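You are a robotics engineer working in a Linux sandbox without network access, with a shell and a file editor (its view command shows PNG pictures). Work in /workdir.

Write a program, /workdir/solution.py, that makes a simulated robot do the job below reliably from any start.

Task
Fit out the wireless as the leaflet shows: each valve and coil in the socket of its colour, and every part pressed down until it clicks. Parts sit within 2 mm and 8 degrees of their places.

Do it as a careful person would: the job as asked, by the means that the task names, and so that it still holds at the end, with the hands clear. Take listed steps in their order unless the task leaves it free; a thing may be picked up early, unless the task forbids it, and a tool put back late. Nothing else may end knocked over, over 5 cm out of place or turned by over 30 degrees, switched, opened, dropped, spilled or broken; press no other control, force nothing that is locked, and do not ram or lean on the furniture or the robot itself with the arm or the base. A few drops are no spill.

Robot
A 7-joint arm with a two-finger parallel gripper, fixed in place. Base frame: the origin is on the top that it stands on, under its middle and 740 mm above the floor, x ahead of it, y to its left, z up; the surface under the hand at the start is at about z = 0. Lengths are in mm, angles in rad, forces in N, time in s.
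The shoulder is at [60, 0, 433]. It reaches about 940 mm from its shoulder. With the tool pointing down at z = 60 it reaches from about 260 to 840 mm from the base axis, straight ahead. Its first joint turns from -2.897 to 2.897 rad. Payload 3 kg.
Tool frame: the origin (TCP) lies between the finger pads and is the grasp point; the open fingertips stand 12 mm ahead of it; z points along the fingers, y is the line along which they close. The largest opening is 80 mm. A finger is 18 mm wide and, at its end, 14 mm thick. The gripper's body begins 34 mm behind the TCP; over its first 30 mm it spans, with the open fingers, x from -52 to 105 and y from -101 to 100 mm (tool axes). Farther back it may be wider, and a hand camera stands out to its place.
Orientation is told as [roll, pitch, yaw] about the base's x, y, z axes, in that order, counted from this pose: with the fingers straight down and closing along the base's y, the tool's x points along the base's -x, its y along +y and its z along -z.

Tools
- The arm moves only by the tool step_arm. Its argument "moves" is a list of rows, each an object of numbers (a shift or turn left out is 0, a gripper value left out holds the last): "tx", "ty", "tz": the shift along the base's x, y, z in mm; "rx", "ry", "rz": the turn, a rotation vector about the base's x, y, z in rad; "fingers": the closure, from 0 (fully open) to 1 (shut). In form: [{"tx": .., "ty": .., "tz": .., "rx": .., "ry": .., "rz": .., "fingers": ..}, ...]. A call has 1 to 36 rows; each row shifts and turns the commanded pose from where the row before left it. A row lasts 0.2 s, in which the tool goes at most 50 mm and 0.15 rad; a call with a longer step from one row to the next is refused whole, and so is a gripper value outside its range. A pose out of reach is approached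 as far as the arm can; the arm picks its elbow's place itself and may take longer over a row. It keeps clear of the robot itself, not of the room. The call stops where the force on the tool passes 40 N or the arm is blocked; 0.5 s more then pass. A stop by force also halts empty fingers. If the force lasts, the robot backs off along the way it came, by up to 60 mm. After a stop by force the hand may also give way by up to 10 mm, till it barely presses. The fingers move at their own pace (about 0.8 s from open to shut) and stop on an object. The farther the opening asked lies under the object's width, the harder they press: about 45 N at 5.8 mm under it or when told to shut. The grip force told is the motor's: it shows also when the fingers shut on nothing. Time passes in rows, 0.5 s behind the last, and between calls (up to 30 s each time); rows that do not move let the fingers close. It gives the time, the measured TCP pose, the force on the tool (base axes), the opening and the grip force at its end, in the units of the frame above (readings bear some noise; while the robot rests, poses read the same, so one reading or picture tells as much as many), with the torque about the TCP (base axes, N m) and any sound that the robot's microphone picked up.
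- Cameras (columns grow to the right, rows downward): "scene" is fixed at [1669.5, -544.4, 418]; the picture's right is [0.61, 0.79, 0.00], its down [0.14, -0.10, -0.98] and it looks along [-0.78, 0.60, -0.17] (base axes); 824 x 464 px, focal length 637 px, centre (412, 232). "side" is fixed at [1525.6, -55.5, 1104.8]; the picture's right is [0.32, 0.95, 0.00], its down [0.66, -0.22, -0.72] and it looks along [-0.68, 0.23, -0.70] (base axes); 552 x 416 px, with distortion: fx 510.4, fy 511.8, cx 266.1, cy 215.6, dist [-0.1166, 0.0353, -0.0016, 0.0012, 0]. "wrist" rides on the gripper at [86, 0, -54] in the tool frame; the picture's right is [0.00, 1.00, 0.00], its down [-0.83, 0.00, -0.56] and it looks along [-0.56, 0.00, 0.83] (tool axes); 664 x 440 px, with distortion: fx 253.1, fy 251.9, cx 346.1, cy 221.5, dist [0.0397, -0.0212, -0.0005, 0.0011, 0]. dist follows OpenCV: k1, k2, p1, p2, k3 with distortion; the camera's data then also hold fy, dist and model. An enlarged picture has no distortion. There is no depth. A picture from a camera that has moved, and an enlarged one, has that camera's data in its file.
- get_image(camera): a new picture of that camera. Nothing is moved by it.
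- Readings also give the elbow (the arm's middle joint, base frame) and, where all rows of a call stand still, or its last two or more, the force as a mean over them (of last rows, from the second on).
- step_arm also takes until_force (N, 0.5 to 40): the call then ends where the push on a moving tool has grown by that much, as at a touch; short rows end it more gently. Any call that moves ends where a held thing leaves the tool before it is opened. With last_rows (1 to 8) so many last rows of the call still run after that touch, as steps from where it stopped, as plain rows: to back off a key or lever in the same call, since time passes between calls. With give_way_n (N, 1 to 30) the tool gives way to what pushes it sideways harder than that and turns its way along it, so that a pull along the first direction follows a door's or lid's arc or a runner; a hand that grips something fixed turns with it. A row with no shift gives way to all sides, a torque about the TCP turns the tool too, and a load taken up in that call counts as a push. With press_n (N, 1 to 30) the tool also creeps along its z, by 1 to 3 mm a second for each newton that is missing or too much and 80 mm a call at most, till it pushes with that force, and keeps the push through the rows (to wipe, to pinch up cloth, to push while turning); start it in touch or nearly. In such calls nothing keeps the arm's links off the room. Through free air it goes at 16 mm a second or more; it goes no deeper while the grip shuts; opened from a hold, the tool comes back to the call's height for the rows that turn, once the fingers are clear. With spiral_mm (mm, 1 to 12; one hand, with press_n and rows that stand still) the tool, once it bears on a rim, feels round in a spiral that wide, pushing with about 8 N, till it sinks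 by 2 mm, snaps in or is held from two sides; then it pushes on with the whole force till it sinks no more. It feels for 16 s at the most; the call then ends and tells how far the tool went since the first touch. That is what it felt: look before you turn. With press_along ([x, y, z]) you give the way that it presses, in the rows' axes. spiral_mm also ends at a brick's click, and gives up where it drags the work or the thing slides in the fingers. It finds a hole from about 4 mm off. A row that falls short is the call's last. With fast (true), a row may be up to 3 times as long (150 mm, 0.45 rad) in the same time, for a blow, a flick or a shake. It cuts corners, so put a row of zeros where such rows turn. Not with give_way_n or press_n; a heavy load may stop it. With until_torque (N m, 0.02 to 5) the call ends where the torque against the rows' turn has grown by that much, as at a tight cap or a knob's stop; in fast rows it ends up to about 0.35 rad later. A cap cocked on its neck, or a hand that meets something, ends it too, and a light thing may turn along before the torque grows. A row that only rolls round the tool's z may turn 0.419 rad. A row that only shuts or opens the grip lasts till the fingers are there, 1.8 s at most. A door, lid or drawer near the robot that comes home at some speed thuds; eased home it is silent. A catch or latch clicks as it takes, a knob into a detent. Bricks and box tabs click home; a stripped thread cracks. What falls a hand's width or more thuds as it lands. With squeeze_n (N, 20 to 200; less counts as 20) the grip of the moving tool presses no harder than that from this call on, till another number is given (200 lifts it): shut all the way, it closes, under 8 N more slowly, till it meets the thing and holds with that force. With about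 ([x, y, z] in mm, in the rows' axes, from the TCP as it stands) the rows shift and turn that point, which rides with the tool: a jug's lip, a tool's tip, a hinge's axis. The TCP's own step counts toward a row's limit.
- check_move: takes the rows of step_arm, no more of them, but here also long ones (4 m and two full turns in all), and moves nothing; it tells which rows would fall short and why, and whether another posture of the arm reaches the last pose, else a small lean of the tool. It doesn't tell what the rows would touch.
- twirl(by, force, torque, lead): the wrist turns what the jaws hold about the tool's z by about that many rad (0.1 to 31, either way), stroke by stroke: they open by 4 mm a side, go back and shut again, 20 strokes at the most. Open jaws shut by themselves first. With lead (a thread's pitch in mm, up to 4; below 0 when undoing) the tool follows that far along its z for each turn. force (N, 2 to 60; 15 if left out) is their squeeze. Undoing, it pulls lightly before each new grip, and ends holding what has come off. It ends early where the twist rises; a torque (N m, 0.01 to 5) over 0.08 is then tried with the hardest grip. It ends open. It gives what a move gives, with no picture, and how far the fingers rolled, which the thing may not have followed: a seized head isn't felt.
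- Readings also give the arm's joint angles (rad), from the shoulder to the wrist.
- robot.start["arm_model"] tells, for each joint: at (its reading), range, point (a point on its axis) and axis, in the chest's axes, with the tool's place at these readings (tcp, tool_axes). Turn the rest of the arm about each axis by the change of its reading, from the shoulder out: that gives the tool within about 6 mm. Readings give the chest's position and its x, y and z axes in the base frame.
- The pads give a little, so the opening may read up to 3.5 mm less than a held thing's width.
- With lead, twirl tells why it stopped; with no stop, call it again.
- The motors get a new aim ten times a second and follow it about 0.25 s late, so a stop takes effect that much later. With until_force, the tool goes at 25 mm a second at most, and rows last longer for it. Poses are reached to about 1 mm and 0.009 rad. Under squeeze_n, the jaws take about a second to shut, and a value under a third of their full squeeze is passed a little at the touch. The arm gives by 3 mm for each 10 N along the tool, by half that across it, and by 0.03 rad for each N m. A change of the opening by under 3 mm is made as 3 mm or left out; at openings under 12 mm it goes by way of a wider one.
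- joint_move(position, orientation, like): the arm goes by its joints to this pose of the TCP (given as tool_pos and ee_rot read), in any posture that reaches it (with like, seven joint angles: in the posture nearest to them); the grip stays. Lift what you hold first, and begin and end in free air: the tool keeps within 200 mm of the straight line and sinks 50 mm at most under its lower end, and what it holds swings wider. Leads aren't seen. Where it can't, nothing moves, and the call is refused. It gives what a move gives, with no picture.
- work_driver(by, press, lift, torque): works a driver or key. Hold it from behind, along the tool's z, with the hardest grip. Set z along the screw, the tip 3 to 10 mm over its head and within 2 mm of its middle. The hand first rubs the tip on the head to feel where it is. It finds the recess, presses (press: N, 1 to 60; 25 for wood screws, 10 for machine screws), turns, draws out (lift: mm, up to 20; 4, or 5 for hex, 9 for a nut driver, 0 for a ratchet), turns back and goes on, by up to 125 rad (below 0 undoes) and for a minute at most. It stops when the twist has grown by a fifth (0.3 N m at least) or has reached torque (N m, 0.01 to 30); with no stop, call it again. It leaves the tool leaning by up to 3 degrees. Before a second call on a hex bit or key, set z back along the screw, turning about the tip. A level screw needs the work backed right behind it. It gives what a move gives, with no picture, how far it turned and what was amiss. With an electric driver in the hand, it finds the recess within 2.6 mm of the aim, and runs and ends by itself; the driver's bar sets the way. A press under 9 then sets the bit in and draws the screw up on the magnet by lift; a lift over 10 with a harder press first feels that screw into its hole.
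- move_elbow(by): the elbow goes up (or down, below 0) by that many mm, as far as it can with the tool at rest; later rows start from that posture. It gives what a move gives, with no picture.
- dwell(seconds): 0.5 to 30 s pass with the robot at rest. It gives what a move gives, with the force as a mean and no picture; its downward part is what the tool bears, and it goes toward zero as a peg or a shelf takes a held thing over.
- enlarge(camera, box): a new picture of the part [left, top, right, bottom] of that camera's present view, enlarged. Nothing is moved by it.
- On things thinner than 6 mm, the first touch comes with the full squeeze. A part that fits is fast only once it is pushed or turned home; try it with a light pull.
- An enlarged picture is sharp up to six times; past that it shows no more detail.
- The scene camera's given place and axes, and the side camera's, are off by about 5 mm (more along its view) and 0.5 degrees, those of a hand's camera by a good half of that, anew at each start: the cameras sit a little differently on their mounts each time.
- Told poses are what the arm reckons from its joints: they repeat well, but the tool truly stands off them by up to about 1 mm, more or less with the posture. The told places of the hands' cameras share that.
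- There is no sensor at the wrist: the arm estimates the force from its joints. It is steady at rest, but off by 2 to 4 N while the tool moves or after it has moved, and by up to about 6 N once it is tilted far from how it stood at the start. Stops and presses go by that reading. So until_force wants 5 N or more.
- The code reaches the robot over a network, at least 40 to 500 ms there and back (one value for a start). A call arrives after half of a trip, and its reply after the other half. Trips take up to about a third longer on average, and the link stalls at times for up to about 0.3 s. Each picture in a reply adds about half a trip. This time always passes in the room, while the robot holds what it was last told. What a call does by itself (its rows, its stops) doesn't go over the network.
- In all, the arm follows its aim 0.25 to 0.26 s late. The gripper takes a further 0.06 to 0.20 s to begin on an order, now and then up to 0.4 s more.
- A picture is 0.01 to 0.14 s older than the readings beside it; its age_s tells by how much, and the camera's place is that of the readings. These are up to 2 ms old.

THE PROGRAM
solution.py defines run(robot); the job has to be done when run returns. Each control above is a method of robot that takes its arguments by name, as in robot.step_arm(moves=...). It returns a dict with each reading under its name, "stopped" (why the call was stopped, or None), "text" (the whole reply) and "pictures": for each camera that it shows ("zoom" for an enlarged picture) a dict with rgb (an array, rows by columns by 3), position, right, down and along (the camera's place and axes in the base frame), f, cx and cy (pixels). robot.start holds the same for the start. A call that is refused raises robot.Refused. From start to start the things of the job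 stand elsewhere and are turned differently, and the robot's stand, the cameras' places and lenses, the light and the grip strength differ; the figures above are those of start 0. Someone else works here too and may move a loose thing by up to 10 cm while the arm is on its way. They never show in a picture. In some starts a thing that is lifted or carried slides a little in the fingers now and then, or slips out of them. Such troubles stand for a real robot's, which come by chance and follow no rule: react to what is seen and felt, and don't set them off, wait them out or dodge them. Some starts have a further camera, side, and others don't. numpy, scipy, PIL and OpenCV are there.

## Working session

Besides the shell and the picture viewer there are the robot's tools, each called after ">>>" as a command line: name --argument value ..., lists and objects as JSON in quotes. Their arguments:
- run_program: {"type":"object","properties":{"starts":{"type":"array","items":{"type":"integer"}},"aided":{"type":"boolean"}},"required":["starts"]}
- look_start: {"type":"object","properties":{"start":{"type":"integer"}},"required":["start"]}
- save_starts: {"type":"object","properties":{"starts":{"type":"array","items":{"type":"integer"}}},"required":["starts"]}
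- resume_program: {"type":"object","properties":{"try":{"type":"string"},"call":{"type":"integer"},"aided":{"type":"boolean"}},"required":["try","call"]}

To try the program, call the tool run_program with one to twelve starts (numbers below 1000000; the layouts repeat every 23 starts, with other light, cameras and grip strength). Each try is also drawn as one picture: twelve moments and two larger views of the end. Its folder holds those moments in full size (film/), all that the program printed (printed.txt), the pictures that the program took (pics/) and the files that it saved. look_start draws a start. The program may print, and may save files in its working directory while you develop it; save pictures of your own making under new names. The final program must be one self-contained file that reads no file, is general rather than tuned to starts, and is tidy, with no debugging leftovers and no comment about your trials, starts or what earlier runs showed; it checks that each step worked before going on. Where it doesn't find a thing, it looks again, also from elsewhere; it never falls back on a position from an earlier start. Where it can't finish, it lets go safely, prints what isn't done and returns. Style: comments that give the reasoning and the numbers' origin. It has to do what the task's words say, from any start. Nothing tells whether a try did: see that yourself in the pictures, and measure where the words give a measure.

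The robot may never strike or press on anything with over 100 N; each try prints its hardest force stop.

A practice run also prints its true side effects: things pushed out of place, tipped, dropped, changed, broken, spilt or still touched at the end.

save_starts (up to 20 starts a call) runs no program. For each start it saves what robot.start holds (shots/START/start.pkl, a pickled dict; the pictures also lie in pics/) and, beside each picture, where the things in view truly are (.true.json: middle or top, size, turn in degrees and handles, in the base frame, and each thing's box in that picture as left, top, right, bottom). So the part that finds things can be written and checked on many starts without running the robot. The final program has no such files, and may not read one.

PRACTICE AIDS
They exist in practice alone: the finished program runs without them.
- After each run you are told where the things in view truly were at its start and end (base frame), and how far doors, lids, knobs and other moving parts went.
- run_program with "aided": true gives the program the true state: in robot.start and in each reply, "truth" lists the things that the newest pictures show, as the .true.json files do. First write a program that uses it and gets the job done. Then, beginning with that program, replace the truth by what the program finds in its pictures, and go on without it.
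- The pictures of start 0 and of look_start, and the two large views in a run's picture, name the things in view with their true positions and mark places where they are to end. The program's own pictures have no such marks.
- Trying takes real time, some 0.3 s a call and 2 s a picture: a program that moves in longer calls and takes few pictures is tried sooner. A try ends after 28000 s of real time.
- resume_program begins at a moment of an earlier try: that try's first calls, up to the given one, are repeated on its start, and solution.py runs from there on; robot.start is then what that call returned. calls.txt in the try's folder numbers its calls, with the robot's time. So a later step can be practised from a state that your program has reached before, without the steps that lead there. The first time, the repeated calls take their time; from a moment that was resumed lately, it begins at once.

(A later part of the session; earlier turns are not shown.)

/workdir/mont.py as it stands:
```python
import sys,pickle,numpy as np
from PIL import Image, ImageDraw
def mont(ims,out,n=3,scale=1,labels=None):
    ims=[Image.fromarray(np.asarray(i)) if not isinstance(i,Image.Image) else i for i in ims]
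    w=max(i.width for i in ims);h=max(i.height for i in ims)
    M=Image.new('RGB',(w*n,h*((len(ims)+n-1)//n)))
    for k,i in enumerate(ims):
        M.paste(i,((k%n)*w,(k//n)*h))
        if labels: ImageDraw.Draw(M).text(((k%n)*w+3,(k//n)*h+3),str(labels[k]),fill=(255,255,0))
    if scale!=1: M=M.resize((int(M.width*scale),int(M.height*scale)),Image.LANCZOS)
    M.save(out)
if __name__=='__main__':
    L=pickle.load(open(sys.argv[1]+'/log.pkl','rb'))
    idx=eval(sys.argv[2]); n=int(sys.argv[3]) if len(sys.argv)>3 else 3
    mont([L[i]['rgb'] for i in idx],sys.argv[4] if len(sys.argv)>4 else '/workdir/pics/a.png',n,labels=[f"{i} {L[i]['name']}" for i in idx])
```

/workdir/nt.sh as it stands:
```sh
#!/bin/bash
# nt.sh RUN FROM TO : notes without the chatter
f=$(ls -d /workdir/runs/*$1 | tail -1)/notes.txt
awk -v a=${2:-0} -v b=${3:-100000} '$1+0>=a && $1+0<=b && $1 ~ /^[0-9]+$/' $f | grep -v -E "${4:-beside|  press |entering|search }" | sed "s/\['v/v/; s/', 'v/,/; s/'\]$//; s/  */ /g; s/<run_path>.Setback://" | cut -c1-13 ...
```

```bash
cd /workdir; sed -n 1,290p src/i_job.py
```

```text
# --------------------------------------------------------------------------
# Looking round
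# --------------------------------------------------------------------------

# Parts with the plainest colours are looked for first; they then no longer mislead the search for the others.
SEARCH_ORDER = ('red valve', 'blue coil', 'green coil', 'gold valve', 'can', 'grey valve', 'knob', 'aerial')
TALLEST = 160.0         # the aerial in its stand
SURVEY_SPOTS = (((-200, -20), (-200, -230), (200, -230), (200, -20)),
                ((0, -150), (-380, -250), (-380, 150), (0, 230), (380, 0), (380, -250)))


def middle_of(name, T):
    return carry(T, SHAPES[name].middle)


def apart(name, A, B):
    """How far the part's axis has moved, at the end where that is more."""
    ends = np.outer([SHAPES[name].bottom, SHAPES[name].top], UP)
    return np.linalg.norm(carry(A, ends) - carry(B, ends), axis=1).max()


def box_round(point, half):
    return point + grid(*[(-half, half)] * 3)


class Lookout:
    """Keeps the picture of the world up to date."""

    def __init__(self, arm):
        self.arm, self.camera = arm, Camera(arm)
        self.world = self.white = None
        self.seated = set()
        self.spin_known = set()       # the parts of which it is known how their pins are turned

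    @property
    def missing(self):
        return [name for name in SEARCH_ORDER if name not in self.world.parts and name != self.arm.held]

    @property
    def loose(self):
        return [name for name in SEARCH_ORDER if name in self.world.parts and name not in self.seated]

    @property
    def room(self):
        """The world to move in: while a part is missing, it may stand anywhere."""
        return World(self.world.case, self.world.parts, TALLEST - 25 if self.missing else 0.0)

    def forget(self, name):
        self.world = self.world.without(name)
        self.seated.discard(name)
        self.spin_known.discard(name)

    def find_case(self):
        """Sweep the table from high up till the case shows, then measure it and the camera's mounting error."""
        unknown = World(pose(p=(5000, 0, 0)), level=280.0)
        ahead = np.arctan2(self.arm.tool[1, 3], self.arm.tool[0, 3])
        for (radius, lean), swing in itertools.product(((450, 20), (520, 5), (380, 35)), (0, 0.8, -0.8, 1.6, -1.6)):
            T = pose(turn(2, ahead + swing)) @ pose(turn(1, lean * DEG) @ FINGERS_DOWN, (radius, 0, 420))
            cost, q = reach(unknown, T[None], self.arm.q)
            if np.isfinite(cost[0]):
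                self.arm.travel(unknown, q[0])
                case = spot_case(self.camera.shoot())
                if case is not None:
                    break
        else:
            raise Setback('the case is not to be seen')
        middle, corners = carry(case, SOCKET_TOP * UP), carry(case, grid((-135, 140), (-75, 75), [SOCKET_TOP]))
        views = []
        for azimuth, lean in ((0, 5), (0, 40), (90, 35), (-90, 35)):
            azimuths, leans = grid(azimuth + np.array([0, -20, 20, -45, 45]), (lean, 0.7 * lean)).T * DEG
            self.camera.aim(World(case, level=TALLEST - 25), middle,
                            from_above(azimuths + np.arctan2(-middle[1], -middle[0]), leans), (270, 320),
                            0.1 * np.arange(len(leans)))
            views.append(self.camera.shoot(corners))
        for _ in range(2):
            case, self.camera.correction, count = fit_case(views, case)
            for view in views:
                view.camera = view.told @ self.camera.correction
        if count < 12:
            raise Setback('the sockets are not plainly seen')
        self.world, self.white = World(case), grey_socket_colour(views, case)
        dev_note('case', case[:3, 3], count, case=case, white=self.white, correction=self.camera.correction)  #DEV
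        return views

    def overview(self, spot, azimuth):
        """A wide picture of the table round the spot, taken a little aslant so that standing parts show their sides."""
        azimuths, leans = grid(np.arange(0, 360, 30), (22, 12, 32, 3)).T * DEG
        costs = 1 - np.cos(azimuths - azimuth) + np.abs(leans - 22 * DEG) * 6
        self.camera.aim(self.room, spot, from_above(azimuths, leans), (400, 360, 440), costs, self.world.board[:3, 0])
        return self.camera.shoot(spot + grid((-310, 310), (-200, 200), [0]) @ self.world.board[:3, :3].T)

    def survey(self, views=()):
        """Look for the missing parts: round the board first, then over the whole table."""
        views = list(views)
        front = np.arctan2(*-self.world.board[1::-1, 1])
        for spots in SURVEY_SPOTS:
            for x, y in spots:
                try:
                    views.append(self.overview(carry(self.world.board, (x, y, 20)), front))
                except Setback:
                    continue
            self.search(views)
            if not self.missing:
                return

    def search(self, views):
        """Find the missing parts in these views, and any that are no longer where they were."""
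        search = Search(views, self.world, self.white)
        for name in self.loose:
            vote, area = search.judge(name, self.world.parts[name])
            if area > 8 and vote < 0.4:
                self.forget(name)
                search.remove(name)
        region = carry(self.world.board, grid(spaced(-580, 580, 7), spaced(-410, 355, 7), (22, 38, 60, 92)))
        height = World(self.world.case).distance(region, within=65.0)
        region = region[(height > 8) & ((height < 45) | (region[:, 2] < 70))]
        names = self.missing
        for name in names:
            search.place(name, search.find(name, region)[0])
        for name in names:
            T, vote, area = search.find(name, region, search.world.parts[name])
            T, share = fit_edges(SHAPES[name], T, views, search.world.without(name), (6, 4, 2), pins=False)
            dev_note('search', name, vote, area, share, views=views, items=[(name, T)])  #DEV
            if vote > 0.6 and area > 8:
                search.place(name, T)
                self.world = self.world.with_part(name, T)
            else:
                search.remove(name)

    def close_ups(self, name):
        """Two pictures of the part: from both its ends if it lies, else from two sides."""
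        T, shape, views = self.world.parts[name], SHAPES[name], []
        target = middle_of(name, T)
        azimuths, leans = grid(np.arange(0, 360, 20), (48, 36, 24, 10)).T * DEG
        directions = from_above(azimuths, leans)
        marks = carry(T, np.outer(np.linspace(shape.bottom, shape.top, 5), UP))
        sight = marks[:, None] + directions[:, None, None] * spaced(20, 200, 10)[:, None]
        hidden = (self.world.without(name).distance(sight, within=5.0).min(-1) < 3).mean(-1)
        for end in (1, -1):
            if abs(T[2, 2]) < 0.7:
                costs = 4 * (1 - end * directions @ T[:3, 2])
            else:
                costs = 4 * (1 - np.sin(leans)) + sum(4 * (directions[:, :2] @ unit(v.eye - target)[:2]) ** 2 for v in views)
            self.camera.aim(self.room, target, directions, (220, 270), costs + 6 * hidden)
            views.append(self.camera.shoot(box_round(target, 62)))
        return views

    def inspect(self, name):
        """Measure a loose part and its neighbours from close by; if it has gone, look for it."""
        views = self.close_ups(name)
        search = Search(views, self.world, self.white)
        old = self.world.parts[name]
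        region = carry(old, SHAPES[name].key[1] * UP) + grid(*[spaced(-42, 42, 6)] * 2, spaced(-18, 18, 9))
        T, vote, area = search.find(name, region[World(self.world.case).distance(region) > 6], old)
        T, share = self.refit(name, T, old, views)
        dev_note('inspect', name, vote, area, share, apart(name, T, old), views=views, items=[(name, T)])  #DEV
        if vote < 0.6 or share < 0.18:
            self.forget(name)
            raise Setback(f'the {name} is not where it was')
        if apart(name, T, old) > 4:
            self.spin_known.discard(name)
        if len(SHAPES[name].pins) and not SHAPES[name].bars and T[2, 2] < 0.9:
            others = self.world.without(name)
            T, lead = best_spin(SHAPES[name], T, sum(find_spin(SHAPES[name], T, view, others) for view in views))
            (self.spin_known.add if lead > 2 else self.spin_known.discard)(name)
            dev_note('spin', name, lead, views=views, items=[(name, T)])  #DEV
        self.world = self.world.with_part(name, T)
        search.place(name, T)
        for other in self.loose:
            old = self.world.parts[other]
            vote, area = search.judge(other, old)
            if other != name and area > 12:
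                T, share = fit_edges(SHAPES[other], old, views, self.world.without(other), (3, 1.5),
                                     (1, 1, 1, 0.03, 0.03, 0.03), pins=False)
                dev_note('  beside', other, vote, area, share, apart(other, T, old), views=views, items=[(other, T)])  #DEV
                if vote < 0.2 and share < 0.18:
                    self.forget(other)
                    raise Setback(f'the {other} is not where it was')
                if share > 0.25:
                    self.world = self.world.with_part(other, T)

    def refit(self, name, T, old, views):
        """The better of the edge fits that start from the new pose and from the old one, with the old spin."""
        shape, others = SHAPES[name], self.world.without(name)
        if not shape.bars:
            x = T[:3, :3].T @ old[:3, 0]
            T = T @ pose(turn(2, np.arctan2(x[1], x[0])))
        starts = [T] + [old] * bool(apart(name, T, old) < 15)
        return max((fit_edges(shape, start, views, others, (5, 3, 1.5), pins=False) for start in starts),
                   key=lambda fit: fit[1])

    def measure_held(self):
        """Fit the held part's pose in the fingers, and how its pins are turned."""
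        arm, name = self.arm, self.arm.held
        shape = SHAPES[name]
        view = self.camera.shoot(box_round(carry(arm.tool @ arm.in_hand, shape.hull[::5])[:, None], 5).reshape(-1, 3))
        spread = (2, 2, 3, 0.1, 0.1, 0.1)
        T, share = fit_edges(shape, view.tool @ arm.in_hand, [view], self.world, (4, 2, 1), spread, pins=False)
        if share < 0.35:
            # The part may have swung about the pads' common axis, or slid along its own.
            for swing, slide in grid(np.arange(-30, 31, 15) * DEG, (-10, 0, 10)):
                start = view.tool @ pose(turn(1, swing)) @ arm.in_hand @ pose(p=slide * UP)
                T, share = max((T, share), fit_edges(shape, start, [view], self.world, (6, 4, 2, 1), spread, pins=False),
                               key=lambda fit: fit[1])
        lead = np.inf
        if len(shape.pins) and not shape.bars:
            turned, lead = best_spin(shape, T, find_spin(shape, T, view, self.world))
            if lead > 2:
                self.spin_known.add(name)
                T, _ = fit_edges(shape, turned, [view], self.world, (1.5, 1), (1, 1, 1, 0.03, 0.03, 0.05))
        dev_note('held', name, share, lead, apart(name, T, view.tool @ arm.in_hand), dev_grip(inv(view.tool) @ T), views=[view], items=[(name, T)])  #DEV
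        if share < 0.15:
            raise Setback(f'the {name} is not plainly seen in the hand')
        arm.in_hand = inv(view.tool) @ T
        return lead > 2

    def sight(self, marks, place):
        """The place as the camera sees it from here, which takes out the error of the arm's reckoning."""
        view = self.camera.shoot(box_round(place[:3, 3], 50))
        world = self.world.with_part(self.arm.held, view.tool @ self.arm.in_hand) if self.arm.held else self.world
        case, share = fit_edges(marks, self.world.case, [view], world, (3, 1.5, 1), (0.8, 0.8, 0.8, 0.002, 0.002, 0.002),
                                pivot=carry(inv(self.world.case), place[:3, 3]))
        seen = carry(case @ inv(self.world.case), place[:3, 3])
        dev_note('sight', share, seen - place[:3, 3], views=[view], items=[('case' if marks is CASE_MARKS else 'rack', case)])  #DEV
        return pose(place[:3, :3], seen) if share > 0.15 else place


# --------------------------------------------------------------------------
# The job
# --------------------------------------------------------------------------

SQUEEZE = 40.0
TOUCH = 8.0             # the force's reading wanders by up to 4 N while the arm moves
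HARDEST_PUSH = 34.0     # under the 40 N at which the robot stops and backs off
# How far above its seat a part first meets what it goes onto: pins, the valve's top, the spindle.
ENTRY = {'can': SOCKET_TOP + SHAPES['grey valve'].top - PANEL_TOP, 'knob': SPINDLE_TOP - PANEL_TOP}
FINGER_MARKS = np.array([(0, 20, 0), (0, -20, 0), (0, 0, -35)])


class Job(Lookout):

    def __init__(self, robot):
        super().__init__(Arm(robot))
        self.failed_grips = []

    def take(self, name, grip, width):
        """Pick the part up with this grip and measure it in the hand."""
        arm, shape = self.arm, SHAPES[name]
        T, others = self.world.parts[name], self.world.without(name)
        # Open as wide as the neighbours allow: that forgives more.
        openings = np.minimum(width + np.array([PLAY, 10, 14, 20]), FULL_OPENING)
        costs, q = hand_costs(others, np.tile(T @ grip, (len(openings), 1, 1)), openings, arm.q)
        k = (costs - 0.05 * openings).argmin()
        if not np.isfinite(costs[k]):
            raise Setback(f'no room to take the {name}')
        arm.fingers(openings[k])
        before = T @ grip @ pose(p=-APPROACH * UP)
        arm.come(self.world, before, follow(q[k:k + 1], before)[0])
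        view = self.camera.shoot(box_round(carry(T, shape.hull[::5])[:, None], 12).reshape(-1, 3))
        seen, share = fit_edges(shape, T, [view], others, (4, 2, 1.2), (1, 1, 1, 0.03, 0.03, 0.03), pins=False)
        vote, area = Search([view], self.world, self.white).judge(name, seen)
        dev_note('before', name, openings[k], share, vote, area, seen[:3, 3] - T[:3, 3], apart(name, T, seen), views=[view], items=[(name, seen)])  #DEV
        if share < 0.15 or vote < 0.2 or apart(name, T, seen) > 4:
            raise Setback(f'the {name} has moved')
        tool = shifted(T @ grip, carry(seen @ grip, (0, 0, 0)) - carry(T @ grip, (0, 0, 0)))
        arm.steer(tool @ pose(p=-12 * UP), until_force=TOUCH) or arm.steer(tool, until_force=TOUCH)
        dev_note('at grip', *difference(tool, arm.tool), arm.force)  #DEV
        if np.linalg.norm(arm.tool[:3, 3] - tool[:3, 3]) > 3:
            self.failed_grips.append(tool)
            arm.line(before)
            raise Setback(f'the hand met something at the {name}')
        arm.fingers(0, squeeze_n=SQUEEZE)
        dev_note('gripped', arm.opening, width, arm.force)  #DEV
        if abs(arm.opening + 1 - width) > 4:
            self.failed_grips.append(tool)
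            arm.fingers(openings[k])
            arm.line(before)
            raise Setback(f'the fingers missed the {name}')
        arm.held, arm.grip_width = name, arm.opening
        # The pads have centred the part between them.
        arm.in_hand = inv(arm.tool) @ seen
        arm.in_hand = shifted(arm.in_hand, -carry(arm.in_hand, grip[2, 3] * UP) * [0, 1, 0])
        self.world = others
        if arm.line(shifted(arm.aim, 25 * UP), until_force=15):
            raise Setback(f'the {name} is caught on something')
        arm.rise(self.world)
        return self.measure_held()
```

```bash
cd /workdir; sed -n 291,540p src/i_job.py; cat show.py
```

```text
    def let_go(self):
        """Open the fingers as far as there is room, and draw them back off the part."""
        arm, name = self.arm, self.arm.held
        T, arm.held = arm.tool @ arm.in_hand, None
        openings = np.minimum(arm.grip_width + 1 + np.array([20, 14, 10, PLAY]), FULL_OPENING)
        gaps = np.array([self.world.gap(arm.tool, finger_points(opening)) for opening in openings])
        arm.fingers(openings[np.argmax(gaps >= min(4, gaps[-1] - 0.5))])
        self.world = self.world.with_part(name, T)
        back = arm.aim @ pose(p=-np.array([10, 20, 30, APPROACH])[:, None] * UP)
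        arm.line(back[np.argmax(np.r_[self.world.without(name).gap(back[1:], arm.moving_points()) < 1, True])], step=12)
        arm.rise(self.world)

    def hover(self, place, q, height):
        """Bring the held part to this height over the place."""
        T = shifted(place @ inv(self.arm.in_hand), height * UP)
        self.arm.come(self.world, T, follow(q[None], T)[0])

    def offset(self, place):
        """Where the held part's lower end is, seen from the place."""
        arm = self.arm
        return carry(arm.tool @ arm.in_hand, SHAPES[arm.held].bottom * UP) - carry(place, SHAPES[arm.held].bottom * UP)

    def lower(self, place, entry):
        """Lower the held part onto the place till it touches, most exactly at the entry height; return the height left."""
        arm = self.arm

        def go(height):
            return arm.steer(shifted(place @ inv(arm.in_hand), height * UP), until_force=TOUCH)

        heights = [entry + extra for extra in (7, 4, 2.5) if entry + extra < self.offset(place)[2] - 1]
        if not any(go(height) for height in heights):
            for height in entry + np.array([2, 1.5, 1.2, 1]):
                if np.linalg.norm(self.offset(place)[:2]) < 0.45 or go(height):
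                    break
            dev_note('  entering', self.offset(place), difference(place, arm.tool @ arm.in_hand)[1] / DEG)  #DEV
            go(-3.0)
        dev_note('  touched', self.offset(place), arm.force)  #DEV
        return self.offset(place)[2]

    def feel_in(self, place, entry):
        """Lower the part; while it lands on the rim, try again a little to the side.  Return where it went in, or None."""
        # One camera is least sure along its line of sight.
        along = unit((place[:3, 3] - (self.arm.tool @ self.camera.mount)[:3, 3]) * [1, 1, 0])
        across = np.cross(UP, along)
        for a, b, spin in ((0, 0, 0), (1.3, 0, 0), (-1.3, 0, 0), (0, 1.2, 0), (0, -1.2, 0), (0, 0, 6), (0, 0, -6),
                           (2.6, 0, 0), (-2.6, 0, 0)):
            if spin and not len(SHAPES[self.arm.held].pins):
                continue
            there = shifted(place, a * along + b * across) @ pose(turn(2, spin * DEG))
            left = self.lower(there, entry)
            if left < entry - 3:
                return there
            self.arm.line(shifted(self.arm.aim, (max(entry - left, 0) + 7) * UP))
        return None

    def press(self, place):
        """Press the held part home and leave it upright; tell whether it clicked.

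        Under load the arm gives sideways as well, and the part tilts with it by up to 2 degrees.
        """
        arm = self.arm
        # The holes have by now put the pins in their true place.
        want = shifted(place, self.offset(place) * [1, 1, 0]) @ inv(arm.in_hand)

        def lean_on(deeper):
            shift, twist = difference(arm.tool, want)
            arm.line(pose(Rotation.from_rotvec(0.7 * twist).as_matrix() @ arm.aim[:3, :3],
                          arm.aim[:3, 3] + 1.3 * shift * [1, 1, 0] - deeper * UP))
            dev_note('  press', arm.tool[:3, 3] - want[:3, 3], arm.force, arm.sounds, aim=arm.aim, tool=arm.tool, force=arm.force, torque=arm.reply['torque'])  #DEV

        for _ in range(12):
            if arm.sounds or np.linalg.norm(arm.force) > HARDEST_PUSH - 5:
                break
            lean_on(2.2)
        for _ in range(6):
            if np.linalg.norm(arm.tool[:2, 3] - want[:2, 3]) < 0.4 or np.linalg.norm(arm.force) > HARDEST_PUSH:
                break
            lean_on(1.0 * (arm.force[2] < 15))
        # Take the load off, or the arm springs down as the fingers open.
        arm.line(shifted(arm.tool, -0.8 * UP))
        return bool(arm.sounds)

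    def seat(self, name, place, q):
        """Put the held part on its seat and press it home."""
        arm, entry = self.arm, ENTRY.get(name, PIN_LENGTH)
        self.hover(place, q, entry + 18)
        planned = arm.in_hand
        self.measure_held()
        if apart(name, planned, arm.in_hand) > 3:
            return False
        place = self.nearest_turn(name, place)
        if name == 'can':
            # The valve leaves 7 mm all round; it is the socket that has to be met exactly.
            entry = SOCKET_TOP - PANEL_TOP
            if arm.steer(shifted(place @ inv(arm.in_hand), (entry + 18) * UP), until_force=TOUCH):
                raise Setback('the can does not go over the valve')
        place = self.sight(CASE_MARKS, place)
        arm.sounds.clear()
        there = self.feel_in(place, entry)
        if there is None:
            raise Setback(f'the {name} does not go in')
        dev_note('in', name, (self.offset(place) * [1, 1, 0]) @ frame_along(unit((place[:3, 3] - (arm.tool @ self.camera.mount)[:3, 3]) * [1, 1, 0])), arm.sounds)  #DEV
        clicked = self.press(there)
        dev_note('pressed', name, clicked, self.offset(there), arm.force)  #DEV
        self.let_go()
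        self.world = self.world.with_part(name, pose(there[:3, :3], self.world.seat(name)[:3, 3]))
        self.seated.add(name)
        return True

    def nearest_turn(self, name, place):
        """The place, turned to the one of the part's fitting turns that the hand is nearest to."""
        now = self.arm.tool @ self.arm.in_hand
        x = place[:3, :3].T @ now[:3, 0]
        spin, period = np.arctan2(x[1], x[0]), 2 * np.pi / (len(SHAPES[name].pins) or 3600)
        return place @ pose(turn(2, np.round(spin / period) * period))

    def park(self, name, onward, future, shun=()):
        """Set the held part down where it can be taken better."""
        arm = self.arm
        found = best_parking(future, name, arm.in_hand, arm.grip_width + 1, onward, name in self.spin_known, shun)
        if found is None:
            raise Setback(f'no place to set the {name} down')
        place, q = found
        dev_note('park', name, carry(inv(self.world.board), place[:3, 3]), place[:3, 2])  #DEV
        in_rack = abs(place[2, 3] - RACK_TOP) < 3 and place[2, 2] > 0.99
        self.hover(place, q, 25)
        planned = arm.in_hand
        self.measure_held()
        if apart(name, planned, arm.in_hand) > 3:
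            return False
        if in_rack:
            place = self.sight(RACK_MARKS, place)
            x = place[:3, :3].T @ (arm.tool @ arm.in_hand)[:3, 0]
            if self.feel_in(place @ pose(turn(2, np.arctan2(x[1], x[0]))), PIN_LENGTH) is None:
                raise Setback(f'the {name} does not go into the rack')
        else:
            down = self.world.gap(arm.tool @ arm.in_hand, SHAPES[name].hull)
            arm.line(shifted(arm.aim, -(down + 4) * UP), until_force=6)
            self.spin_known.discard(name)
        arm.line(shifted(arm.tool, -0.3 * UP))
        self.let_go()
        return True

    def push(self, name, start, q, stroke):
        """Slide the part along with shut fingers, a stretch at a time."""
        arm = self.arm
        dev_note('push', name, carry(inv(self.world.board), start[:3, 3]), stroke @ self.world.board[:3, :3])  #DEV
        stroke = stroke * min(1, 130 / np.linalg.norm(stroke))
        arm.fingers(0)
        arm.come(self.world, start, q)
        begin = arm.tool[:3, 3]
        arm.line(shifted(start, stroke), until_force=12)
        gone = arm.tool[:3, 3] - begin
        dev_note('pushed', np.linalg.norm(gone), arm.force)  #DEV
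        self.world = self.world.with_part(name, shifted(self.world.parts[name], gone - 6 * unit(gone)))
        self.spin_known.discard(name)
        arm.line(shifted(arm.tool, -4 * unit(stroke)))
        arm.rise(self.world.without(name))
        arm.fingers(FULL_OPENING)

    def at_its_turn(self, name):
        """The world as it will be when the part's turn comes, if the others of its step go first."""
        step = next(k for k, names in enumerate(STEPS) if name in names)
        earlier = [n for names in STEPS[:step + 1] for n in names if n != name and n not in self.seated]
        return World(self.world.case, {**{n: self.world.seat(n) for n in earlier},
                                       **{n: T for n, T in self.world.parts.items() if n in self.seated or n == name}})

    def move(self, name, to_seat, shun=()):
        """One pick and place: onto the seat if that is wanted and the grip allows it, else to a better place."""
        arm = self.arm
        future = self.world if to_seat else self.at_its_turn(name)
        onward = onward_costs(future.without(name), name, seat_costs(future, name))
        costs = onward if name in self.spin_known else any_spin(name, onward)
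        tools = self.world.parts[name] @ grips_of(name).tools
        for failed in self.failed_grips:
            unlike = np.linalg.norm(carry(tools, FINGER_MARKS) - carry(failed, FINGER_MARKS), axis=-1).max(-1)
            costs = costs + 8 * np.exp(-(unlike / 25) ** 2)
        cost, grip, width = best_grip(self.world, name, costs)
        dev_note('grip', name, cost, dev_grip(inv(grip)), width)  #DEV
        if not np.isfinite(cost):
            raise Setback(f'no grip on the {name}')
        pins_seen = self.take(name, grip, width)
        for _ in range(4):
            places = self.world.seat(name) @ symmetric_turns(name)
            costs, q = placing_costs(self.world, name, arm.in_hand, arm.grip_width + 1, places, arm.q)
            dev_note('seat costs', costs.min())  #DEV
            if to_seat and pins_seen and np.isfinite(costs.min()):
                done = self.seat(name, places[costs.argmin()], q[costs.argmin()])
            else:
                done = self.park(name, onward, self.world, shun)
            if done:
                return
            arm.rise(self.world)
        raise Setback(f'the {name} keeps sliding in the fingers')

    def free(self, name, to_seat):
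        """Do the next thing toward getting the part seated, or only out into the open."""
        self.arm.fingers(FULL_OPENING)
        self.inspect(name)
        if can_take(self.world, name):
            return self.move(name, to_seat)
        other, push = way_to_free(self.world, name, self.loose)
        if other != name:
            self.inspect(other)
            other, push = way_to_free(self.world, name, self.loose)
        if push:
            self.push(other, *push)
        else:
            self.move(other, False, [self.world.parts[name][:3, 3]])

    def recover(self):
        """After a setback: set down what is held, and get the hand into free air."""
        arm = self.arm
        arm.rise(self.world)
        if arm.held:
            name = arm.held
            self.park(name, np.zeros(grips_of(name).cost.shape), self.world)
        arm.fingers(FULL_OPENING)

    def work(self):
        views = self.find_case()
        self.survey(views)
        for _ in range(60):
            waiting = [name for step in STEPS for name in step if name not in self.seated]
            if not waiting:
                break
            try:
                if self.missing:
                    self.survey()
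                if waiting[0] in self.missing:
                    continue
                # A part that the seated ones would hem in has to come out while there is still room.
                hemmed = [name for name in waiting[1:] if name in self.world.parts
                          and not np.isfinite(best_grip(self.at_its_turn(name), name)[0])]
                dev_note('== next', waiting[0], hemmed)  #DEV
                self.free(*((hemmed[0], False) if hemmed else (waiting[0], True)))
            except Setback as setback:
                print('setback:', setback)
                dev_setback()  #DEV
                self.recover()


def run(robot):
    job = Job(robot)
    job.work()
import sys
from data import *
def log(run):
    d=sorted(glob.glob(f'/workdir/runs/*{run}*'))[-1] if not run.startswith('runs') else run
    L=pickle.load(open(d+'/log.pkl','rb'))
    for v in L['views']: v['rgb']=cv2.imdecode(v['rgb'],1)
    L['views']=[mkview(v) for v in L['views']]
    c=[n for n in L['notes'] if 'white' in n][0]; L.update(case=c['case'],white=c['white'],corr=c['correction'])
    for v in L['views']: v.camera=v.told@L['corr']
    return L
MARKS={'case':CASE_MARKS,'rack':RACK_MARKS}
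if __name__=='__main__':
    L=log(sys.argv[1]); ims=[]; lab=[]
    for a in sys.argv[2].split(','):
        if a[0]=='v': ims.append(L['views'][int(a[1:])].rgb.astype(np.uint8)); lab.append(a); continue
        n=L['notes'][int(a)]
        for k in n['views'][-4:]:
            items=[(MARKS.get(s,s),T) for s,T in n.get('items',[])]
            ims.append(draw(L['views'][k],items,World(L['case'],{a:b for a,b in n['parts'].items() if a not in dict(n.get('items',[]))}))); lab.append('v%d '%k+n['line'][:90])
    n=min(len(ims),2 if len(ims)<=4 else 3)
    mont(ims,'pics/a.png',n,float(sys.argv[3]) if len(sys.argv)>3 else 1 if n<3 else .8,lab)
```

View /workdir/start0/pics/000_side.png

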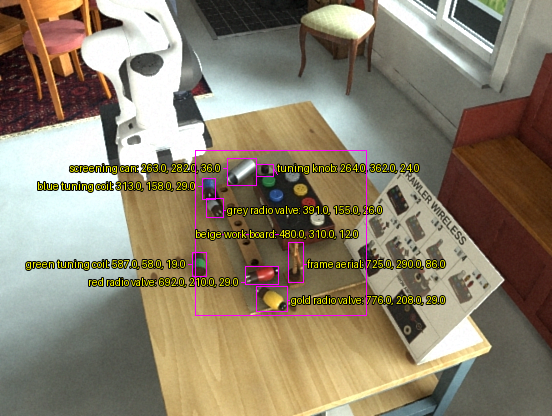

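```bash
cd /workdir; ls runs; ls runs/001*/ runs/001*/pics | head -40; ls runs/002*/pics | head -30; cat shots/0/pics/*wrist.true.json | head -c 2500
```

```text
003_start0
004_start0
005_start0
006_start2
007_start1
007_start16
008_start0
008_start10
008_start11
008_start2
008_start3
008_start4
008_start5
008_start6
008_start7
008_start8
008_start9
009_start12
009_start13
009_start14
009_start15
009_start17
009_start18
009_start19
009_start20
009_start21
009_start22
010_start10
011_start10
012_start0
012_start10
012_start2
013_start0
{"time_s": 0.0, "things": [{"name": "grey radio valve", "centre": [391.0, 155.0, 26.0], "size": [32.0, 32.0, 79.0], "yaw": 103.0, "tilt": 90, "foot_top_z": [7.0, 45.0], "box": [465, -92, 506, 13]}, {"name": "gold radio valve", "centre": [776.0, 208.0, 29.0], "size": [38.0, 38.0, 93.0], "yaw": 114.0, "tilt": 91, "foot_top_z": [6.0, 52.0], "box": [435, 236, 464, 274]}, {"name": "red radio valve", "centre": [692.0, 210.0, 29.0], "size": [38.0, 38.0, 93.0], "yaw": -178.0, "tilt": 90, "foot_top_z": [8.0, 50.0], "box": [433, 205, 494, 228]}, {"name": "green tuning coil", "centre": [587.0, 58.0, 19.0], "size": [38.0, 38.0, 69.0], "yaw": 79.0, "tilt": 90, "foot_top_z": [-8.0, 46.0], "box": [356, 127, 389, 181]}, {"name": "blue tuning coil", "centre": [313.0, 158.0, 29.0], "size": [38.0, 38.0, 81.0], "yaw": 79.0, "tilt": 90, "foot_top_z": [9.0, 49.0]}, {"name": "frame aerial", "centre": [725.0, 290.0, 86.0], "size": [90.0, 32.0, 146.0], "yaw": 0.0, "tilt": 0, "foot_top_z": [13.0, 159.0], "box": [494, 224, 562, 295]}, {"name": "screening can", "centre": [263.0, 282.0, 36.0], "size": [51.0, 51.0, 93.0], "yaw": 33.0, "tilt": 90, "foot_top_z": [4.0, 68.0]}, {"name": "tuning knob", "centre": [264.0, 362.0, 24.0], "size": [54.0, 54.0, 27.0], "yaw": -116.0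, "tilt": 0, "foot_top_z": [10.0, 37.0]}, {"name": "beige work board", "centre": [480.0, 310.0, 12.0], "size": [620.0, 330.0, 24.0], "yaw": 0.0, "tilt": 0, "foot_top_z": [0.0, 24.0], "box": [411, -93, 643, 255]}]}ls: cannot access 'runs/001*/': No such file or directory
ls: cannot access 'runs/001*/pics': No such file or directory
ls: cannot access 'runs/002*/pics': No such file or directory
```

```bash
cd /workdir; ./nt.sh 012_start2 0 1000 "beside|  press |entering|search " | head -150
```

```text
0 t15 case [ 478.65 -175.09 -0.44] 24 
9 t31 == next grey valve [] 
10 t75 inspect grey valve 2.05 27.54 0.52 1.01 v9,10
11 t75 spin grey valve 4.29 v9,10
16 t75 grip grey valve 10.22 h40 a60 t60 32.00 
17 t89 before grey valve 46.00 0.54 2.51 17.64 [ 0.29 0.06 -0.12] 2.03 v11
18 t93 at grip [-1.07 -0.91 1.29] [-0. 0. -0.] [-1.5 -0.8 2.1] 
19 t95 gripped 30.50 32.00 [-0.4 -0.8 2.6] 
20 t98 held grey valve 0.47 17.83 2.12 h42 a61 t58 v12
21 t98 seat costs 1.43 
22 t112 held grey valve 0.44 17.61 0.76 h42 a60 t60 v13
23 t112 sight 0.40 [ 0.08 -0.18 -0.19] v14
25 t118 touched [0.58 0.44 3.91] [-2. -1.2 -6. ] 
26 t118 in grey valve [-0. 0.29 -0.67] [] 
31 t122 pressed grey valve True [0.62 0.28 0.7 ] [-1.7 -0.4 -5.6] 
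32 t126 == next can [] 
33 t149 inspect can 2.32 74.89 0.51 1.19 v15,16
35 t149 grip can 2.55 h67 a55 t120 51.00 
36 t163 before can 61.00 0.44 2.44 37.61 [-0.1 0.6 -0.42] 0.74 v17
37 t167 at grip [0.13 0.26 0.14] [ 0. 0. -0.] [ 0.4 -0.4 -0.6] 
38 t169 gripped 50.20 51.00 [ 0. -0.5 -0.3] 
39 t172 held can 0.23 inf 1.44 h67 a54 t120 v18
40 t172 seat costs 0.81 
41 t183 held can 0.29 inf 4.96 h70 a56 t120 v19
42 t185 seat costs 0.22 
43 t187 held can 0.33 inf 4.10 h66 a56 t120 v20
44 t189 seat costs 0.27 
45 t191 held can 0.33 inf 0.08 h66 a56 t120 v21
46 t195 sight 0.61 [-0.13 -0.16 -0.05] v22
48 t200 touched [ 1.14 -0.19 1.06] [ 0.7 -1.9 1.2] 
49 t200 in can [-0. -0.19 -1.14] [] 
59 t210 pressed can True [ 0.88 -0.05 -1.22] [-0.2 -2.1 1.5] 
60 t214 == next gold valve [] 
61 t230 inspect gold valve 1.96 39.71 0.56 0.86 v23,24
62 t230 spin gold valve 19.51 v23,24
63 t230 grip gold valve 2.98 h38 a60 t80 38.00 
64 t243 before gold valve 58.00 0.57 2.39 21.31 [ 0.62 0.47 -0.02] 0.83 v25
65 t246 at grip [ 0.1 0.2 -0.19] [-0. 0. -0.] [-2.3 1.4 0.5] 
66 t248 gripped 36.70 38.00 [-2.2 1.1 0.4] 
67 t251 held gold valve 0.48 2.15 0.85 h39 a61 t81 v26
68 t251 seat costs 2.68 
69 t264 held gold valve 0.46 8.81 0.41 h39 a61 t79 v27
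70 t264 sight 0.38 [ 0.21 -0.15 0.24] v28
72 t269 touched [ 0.62 -0.3 2.73] [-2.3 -1.8 -9.5] 
73 t269 in gold valve [0. 0.66 0.19] [] 
77 t273 pressed gold valve True [ 0.45 -0.27 0.7 ] [-2.3 -2.7 -4.7] 
78 t277 == next red valve [] 
79 t288 inspect red valve 1.66 37.81 0.49 3.83 v29,30
83 t288 grip red valve 0.72 h45 a45 t80 38.00 
84 t298 before red valve 58.00 0.52 1.41 9.98 [1.27 0.91 0.66] 1.78 v31
85 t302 at grip [-0.34 0.12 0.22] [-0. -0. -0.] [-0.5 -1.4 0.8] 
86 t303 gripped 37.30 38.00 [-0.3 -1.4 1.1] 
87 t306 held red valve 0.45 2.53 0.71 h45 a45 t125 v32
88 t306 seat costs 0.35 
89 t313 held red valve 0.57 27.85 0.61 h45 a44 t126 v33
90 t313 sight 0.47 [-0.07 0.02 -0.1 ] v34
92 t318 touched [0.5 0.38 3.35] [ 2.9 -2.5 -7.1] 
93 t318 in red valve [-0. -0.63 -0. ] [] 
99 t324 pressed red valve True [ 0.93 -0.23 0.14] [ 2.8 -1.6 -2.7] 
100 t328 == next aerial [] 
101 t347 inspect aerial 1.66 54.21 0.59 0.54 v35,36
102 t347 grip aerial 11.33 h36 a-60 t180 7.60 
103 t362 before aerial 13.60 0.43 2.10 23.32 [ 0.19 -0.49 0.22] 0.65 v37
104 t366 at grip [-0.06 -0.01 -0.05] [-0. -0. -0.] [-2.9 -0.7 1.2] 
105 t367 gripped 7.30 7.60 [-2.5 -1. 0. ] 
106 t369 held aerial 0.38 inf 0.32 h35 a-61 t180 v38
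107 t369 seat costs 0.73 
108 t377 held aerial 0.38 inf 0.86 h35 a-60 t-180 v39
109 t377 sight 0.43 [0.21 0.06 0.02] v40
111 t382 touched [ 0.26 -0.07 0.99] [-1. -2. 1.1] 
112 t382 in aerial [-0. -0.26 -0.05] [] 
122 t392 pressed aerial True [ 0.66 0.37 -0.5 ] [-1.3 -1.5 4.4] 
123 t395 == next green coil [] 
124 t410 inspect green coil 1.97 41.65 0.58 0.59 v41,42
125 t410 spin green coil 21.15 v41,42
127 t410 grip green coil 16.86 h10 a90 t100 32.00 
128 t418 before green coil 52.00 0.76 1.61 19.62 [-0.06 0.31 0.19] 0.38 v43
129 t422 at grip [-0.2 -0.65 0.15] [-0. -0. 0.] [-0.9 -0.3 0.2] 
130 t424 gripped 30.50 32.00 [-1.5 -0.7 1.9] 
131 t426 held green coil 0.77 21.35 0.78 h10 a90 t99 v44
132 t426 seat costs inf 
133 t426 park green coil [-313.29 -239.62 18.71] [-0.5 -0.87 0. ] 
134 t436 held green coil 0.71 20.76 0.19 h10 a90 t99 v45
135 t442 == next green coil [] 
136 t456 inspect green coil 1.93 41.49 0.59 2.34 v46,47
137 t456 spin green coil 16.37 v46,47
139 t456 grip green coil 2.87 h37 a55 t100 36.00 
140 t465 before green coil 56.00 0.50 2.67 18.74 [ 0.05 -0.21 0.13] 0.25 v48
141 t469 at grip [-0.87 0.41 -0.14] [ 0. -0. -0.] [-0.4 -1.8 0.1] 
142 t471 gripped 35.90 36.00 [-0.5 -1.9 0.1] 
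143 t473 held green coil 0.59 12.93 0.88 h37 a55 t99 v49
144 t473 seat costs 2.02 
145 t485 held green coil 0.67 2.70 0.68 h37 a55 t49 v50
146 t485 sight 0.25 [ 1.07 0.4 -0.01] v51
147 t488 touched [-2.98 0.47 24.48] [-3.4 -1.2 1.7] 
148 t490 touched [-6.08 1.72 29.87] [-1.6 -0.2 0.3] 
149 t492 touched [-2.73 1.88 34.18] [-0.8 -1.1 0.3] 
150 t494 touched [-3.27 -0.26 35.68] [-1.5 -1. -0.3] 
151 t496 touched [-4.28 1.5 42.18] [-1.5 -1.7 -0.2] 
152 t498 touched [-4.71 -0.23 47.4 ] [-1.9 0.3 1.2] 
153 t500 touched [-5.51 -1.23 54.2 ] [-3.7 0.9 0.6] 
154 t502 touched [-7.78 -1.88 61.2 ] [-3.9 0.5 -1.1] 
155 t504 touched [-2.66 -0.94 67.6 ] [-3.7 -0.1 -2. ] 
156 t504 !! SETBACK  the green coil does not go in 
157 t504 park green coil [ -80. -105. 24.] [0. 0. 1.] 
158 t517 held green coil 0.70 17.03 0.56 h37 a55 t102 v52
159 t517 sight 0.74 [ 0.34 0.04 -0.33] v53
161 t522 touched [ 0.61 -0.69 -1.08] [ 0. -3.4 3.8] 
162 t528 == next green coil [] 
163 t536 inspect green coil 1.82 40.37 0.51 1.20 v54,55
165 t536 grip green coil 0.74 h39 a35 t20 36.00 
166 t548 before green coil 56.00 0.57 2.32 18.08 [0.52 0.21 0.44] 0.73 v56
167 t551 at grip [0.09 0.67 0.22] [-0. -0. -0.] [-1.4 -1.4 2. ] 
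168 t553 gripped 35.90 36.00 [-0.8 -0.3 2.4] 
169 t556 held green coil 0.53 0.73 0.48 h40 a35 t20 v57
170 t556 seat costs 0.31 
171 t556 park green coil [-160. -105. 24.] [0. 0. 1.] 
172 t561 held green coil 0.55 9.98 0.11 h40 a35 t20 v58
173 t561 sight 0.40 [ 0.38 0.09 -0.08] v59
175 t567 touched [-0.87 -0.58 -0.59] [ 0.4 -1.5 1.5] 
176 t572 == next green coil [] 
177 t580 inspect green coil 2.28 40.50 0.56 0.52 v60,61
180 t580 grip green coil 0.74 h39 a35 t20 36.00 
181 t590 before green coil 56.00 0.58 1.89 17.52 [0.2 0.33 0.71] 0.88 v62
182 t594 at grip [0.33 0.06 0.24] [-0. -0. -0.] [-1.3 -1.7 0. ] 
183 t595 gripped 35.90 36.00 [-1.1 -2.1 0.1] 
184 t598 held green coil 0.57 -5.20 0.71 h39 a35 t20 v63
185 t598 seat costs 0.25 
186 t598 park green coil [-160. -105. 24.] [0. 0. 1.] 
187 t603 held green coil 0.55 10.18 0.20 h39 a35 t20 v64
188 t603 sight 0.38 [ 0.21 -0.04 -0.08] v65
190 t612 touched [-0.4 0.77 -0.17] [-0.3 -0.7 -0.1] 
191 t617 == next green coil [] 
192 t625 inspect green coil 2.29 40.07 0.55 1.01 v66,67
195 t625 grip green coil 0.74 h39 a35 t20 36.00 
196 t635 before green coil 56.00 0.59 1.87 17.59 [0.55 0.13 0.77] 1.02 v68
197 t639 at grip [-0.35 0.23 -0.31] [ 0. 0. -0.] [-2.1 -0.5 2.4] 
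198 t641 gripped 35.90 36.00 [-1.3 -0.6 2.2] 
199 t644 held green coil 0.57 -3.78 0.75 h39 a35 t20 v69
200 t644 seat costs 0.25 
201 t644 park green coil [-160. -105. 24.] [0. 0. 1.] 
202 t648 held green coil 0.56 8.01 0.25 h39 a35 t20 v70
203 t648 sight 0.38 [0.17 0.12 0.13] v71
205 t654 touched [-0.61 1.14 -0.63] [ 0.5 -2.6 -0.7] 
206 t659 == next green coil [] 
207 t666 inspect green coil 2.26 40.02 0.56 0.99 v72,73
210 t666 grip green coil 0.74 h39 a35 t20 36.00 
211 t677 before green coil 56.00 0.59 1.88 17.72 [0.25 0.14 0.73] 0.87 v74
212 t681 at grip [-0.5 0.18 -0.16] [0. 0. 0.] [-1.5 -2.2 1.6] 
213 t683 gripped 35.60 36.00 [-2.6 -3.8 0.5] 
```

```bash
cd /workdir; ls pics | head -80; ls runs/003_start0 runs/003_start0/pics | head -60; ls runs/012_start2 | head
```

```text
a.png
b.png
m_scene0.png
m_scene1.png
m_side0.png
m_side1.png
s0.png
s10.png
runs/003_start0:
calls.txt
film
film.png
pics
printed.txt
solution.py

runs/003_start0/pics:
000_scene.json
000_scene.png
000_side.json
000_side.png
000_wrist.json
000_wrist.png
001_zoom.json
001_zoom.png
002_zoom.json
002_zoom.png
003_zoom.json
003_zoom.png
004_zoom.json
004_zoom.png
005_zoom.json
005_zoom.png
006_zoom.json
006_zoom.png
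007_zoom.json
007_zoom.png
008_zoom.json
008_zoom.png
calls.txt
film
film.png
log.pkl
notes.txt
pics
printed.txt
solution.py
```

```bash
cd /workdir; python -c "
from data import *
ims=[cv2.imread(f)[...,::-1] for f in sorted(glob.glob('runs/003_start0/pics/*zoom.png'))]
mont(ims,'pics/a.png',4,0.5,[str(i+1) for i in range(len(ims))])"
```

```text
(no output)
```

View /workdir/pics/a.png

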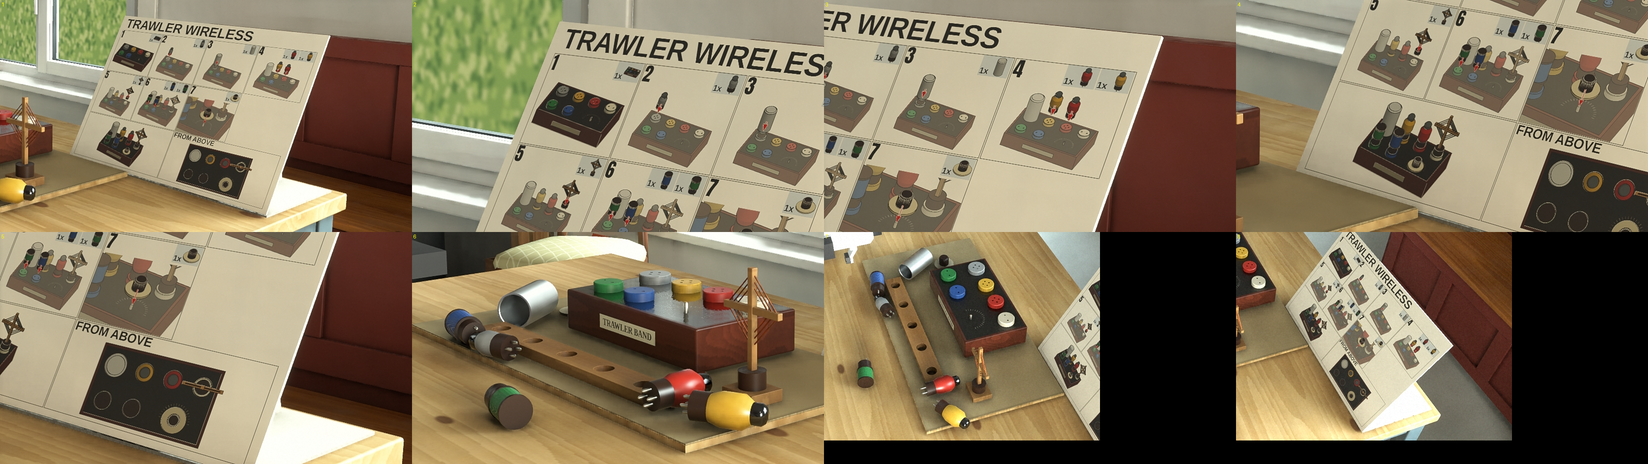

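```bash
cd /workdir; python -c "
from data import *
a=cv2.imread('runs/003_start0/pics/005_zoom.png')[...,::-1]
b=cv2.resize(a[0:200,140:380],None,fx=3,fy=3,interpolation=cv2.INTER_CUBIC)
c=cv2.resize(a[230:440,150:500],None,fx=2.8,fy=2.8,interpolation=cv2.INTER_CUBIC)
H=max(b.shape[0],c.shape[0]); im=np.zeros((H,b.shape[1]+c.shape[1],3),np.uint8); im[:b.shape[0],:b.shape[1]]=b; im[:c.shape[0],b.shape[1]:]=c
cv2.imwrite('pics/a.png',im[...,::-1])"; ./nt.sh 012_start2 213 1000 "beside|  press |entering|search " | grep -n -i -E "knob|SETBACK|CRASH" | head -40
```

```text
47:282 t870 == next knob [] 
48:283 t881 inspect knob 1.86 39.96 0.55 1.44 v96,97
49:284 t881 grip knob 0.99 h24 a10 t-120 27.00 
50:285 t884 !! SETBACK  no straight way out 
51:286 t886 == next knob [] 
52:287 t890 inspect knob 1.89 40.28 0.55 0.21 v98,99
53:288 t890 grip knob 1.00 h21 a10 t-120 27.00 
54:289 t894 !! SETBACK  no straight way out 
55:290 t895 == next knob [] 
56:291 t900 inspect knob 1.83 40.11 0.55 0.15 v100,101
57:292 t900 grip knob 1.00 h24 a10 t-120 27.00 
58:293 t903 !! SETBACK  no straight way out 
59:294 t904 == next knob [] 
60:295 t909 inspect knob 1.90 40.06 0.55 0.21 v102,103
61:296 t909 grip knob 1.00 h24 a10 t-120 27.00 
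62:297 t913 !! SETBACK  no straight way out 
63:298 t914 == next knob [] 
64:299 t919 inspect knob 1.78 40.69 0.55 0.20 v104,105
65:300 t919 grip knob 1.00 h21 a10 t-120 27.00 
66:301 t922 !! SETBACK  no straight way out 
67:302 t924 == next knob [] 
68:303 t928 inspect knob 1.86 40.20 0.55 0.14 v106,107
69:304 t928 grip knob 1.01 h21 a10 t-120 27.00 
70:305 t932 !! SETBACK  no straight way out 
71:306 t932 !! CRASH , grip, width)
```

View /workdir/pics/a.png

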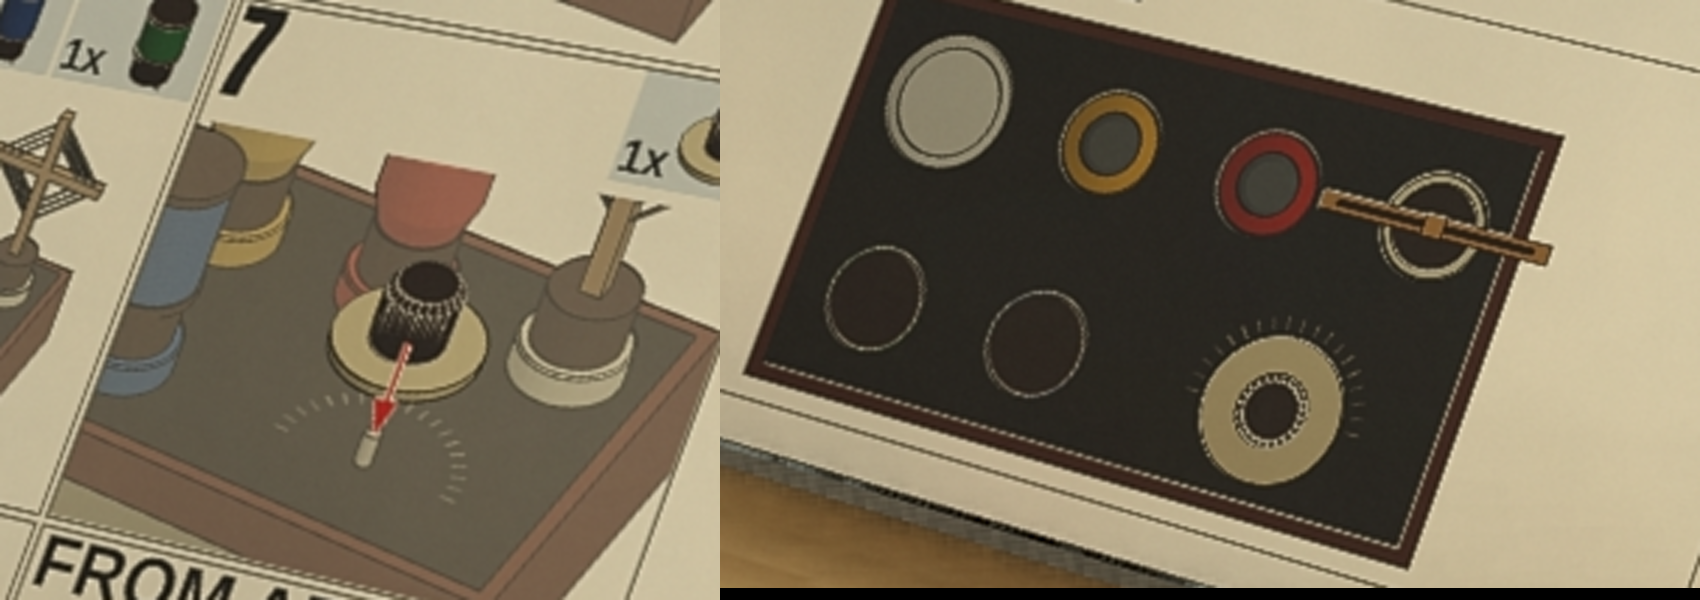

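```bash
cd /workdir; ./nt.sh 012_start10 0 1000 "beside|  press |entering|search " | awk '/== next aerial/{f=1} f' | head -60; python show.py 012_start10 $(grep -E "held aerial|sight" runs/012_start10/notes.txt | awk '$1>100{print $1}' | head -6 | paste -sd,) 0.75
```

```text
119 t388 == next aerial [] 
120 t407 inspect aerial 2.09 45.06 0.50 2.23 v33,34
123 t407 grip aerial 1.91 h125 a45 t180 7.60 
124 t421 before aerial 27.60 0.67 2.61 26.24 [0.11 0.67 0.28] 1.86 v35
125 t425 at grip [-0.51 0.31 8.82] [ 0. -0. 0.] [-0.8 1.5 0.7] 
126 t426 !! SETBACK  the hand met something at the aerial 
127 t428 == next aerial [] 
128 t445 inspect aerial 2.06 43.25 0.55 0.60 v36,37
131 t445 grip aerial 4.15 h38 a-60 t180 7.60 
132 t452 before aerial 27.60 0.54 2.01 22.48 [-0.17 0.18 0.46] 0.53 v38
133 t456 at grip [ 0. -0.12 0.4 ] [ 0. -0. -0.] [0.7 2.3 0. ] 
134 t457 gripped 7.50 7.60 [1.2 2.2 0.2] 
135 t460 held aerial 0.52 inf 10.37 h29 a-58 t177 v39
136 t460 seat costs inf 
137 t460 park aerial [ -80. -105. 24.] [0. 0. 1.] 
138 t472 held aerial 0.62 inf 13.94 h39 a-59 t179 v40
139 t474 seat costs 0.82 
140 t482 held aerial 0.52 inf 4.69 h39 a-60 t179 v41
141 t483 seat costs 0.48 
142 t486 held aerial 0.49 inf 0.24 h39 a-60 t179 v42
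143 t486 sight 0.00 [0. 0. 0.] v43
145 t494 touched [ 0.86 1.1 10.87] [1.4 2. 0. ] 
147 t499 touched [-0.4 -0.14 10.79] [ 1.8 2.2 -0.3] 
149 t506 touched [-0.02 -0.14 10.57] [ 1.9 1.7 -0.1] 
151 t511 touched [-0.17 -0.18 10.58] [0.4 1.7 0. ] 
153 t515 touched [ 0.19 -0.24 10.38] [ 0.9 2.5 -2.2] 
155 t520 touched [ 0.63 -1.03 10.28] [ 1.4 2.1 -0.7] 
157 t525 touched [ 0.24 -0.38 10.28] [1.5 2.4 0.2] 
159 t529 touched [ 0.22 -0.03 10.08] [ 0.8 1.4 -1.2] 
161 t536 touched [ 0.19 -0.32 10.07] [ 1. 2.2 -0.8] 
162 t537 !! SETBACK  the aerial does not go in 
163 t538 park aerial [-160. -105. 24.] [0. 0. 1.] 
164 t552 held aerial 0.60 inf 4.76 h38 a-61 t180 v44
165 t554 == next aerial [] 
166 t555 !! CRASH Traceback (most recent call last):
```

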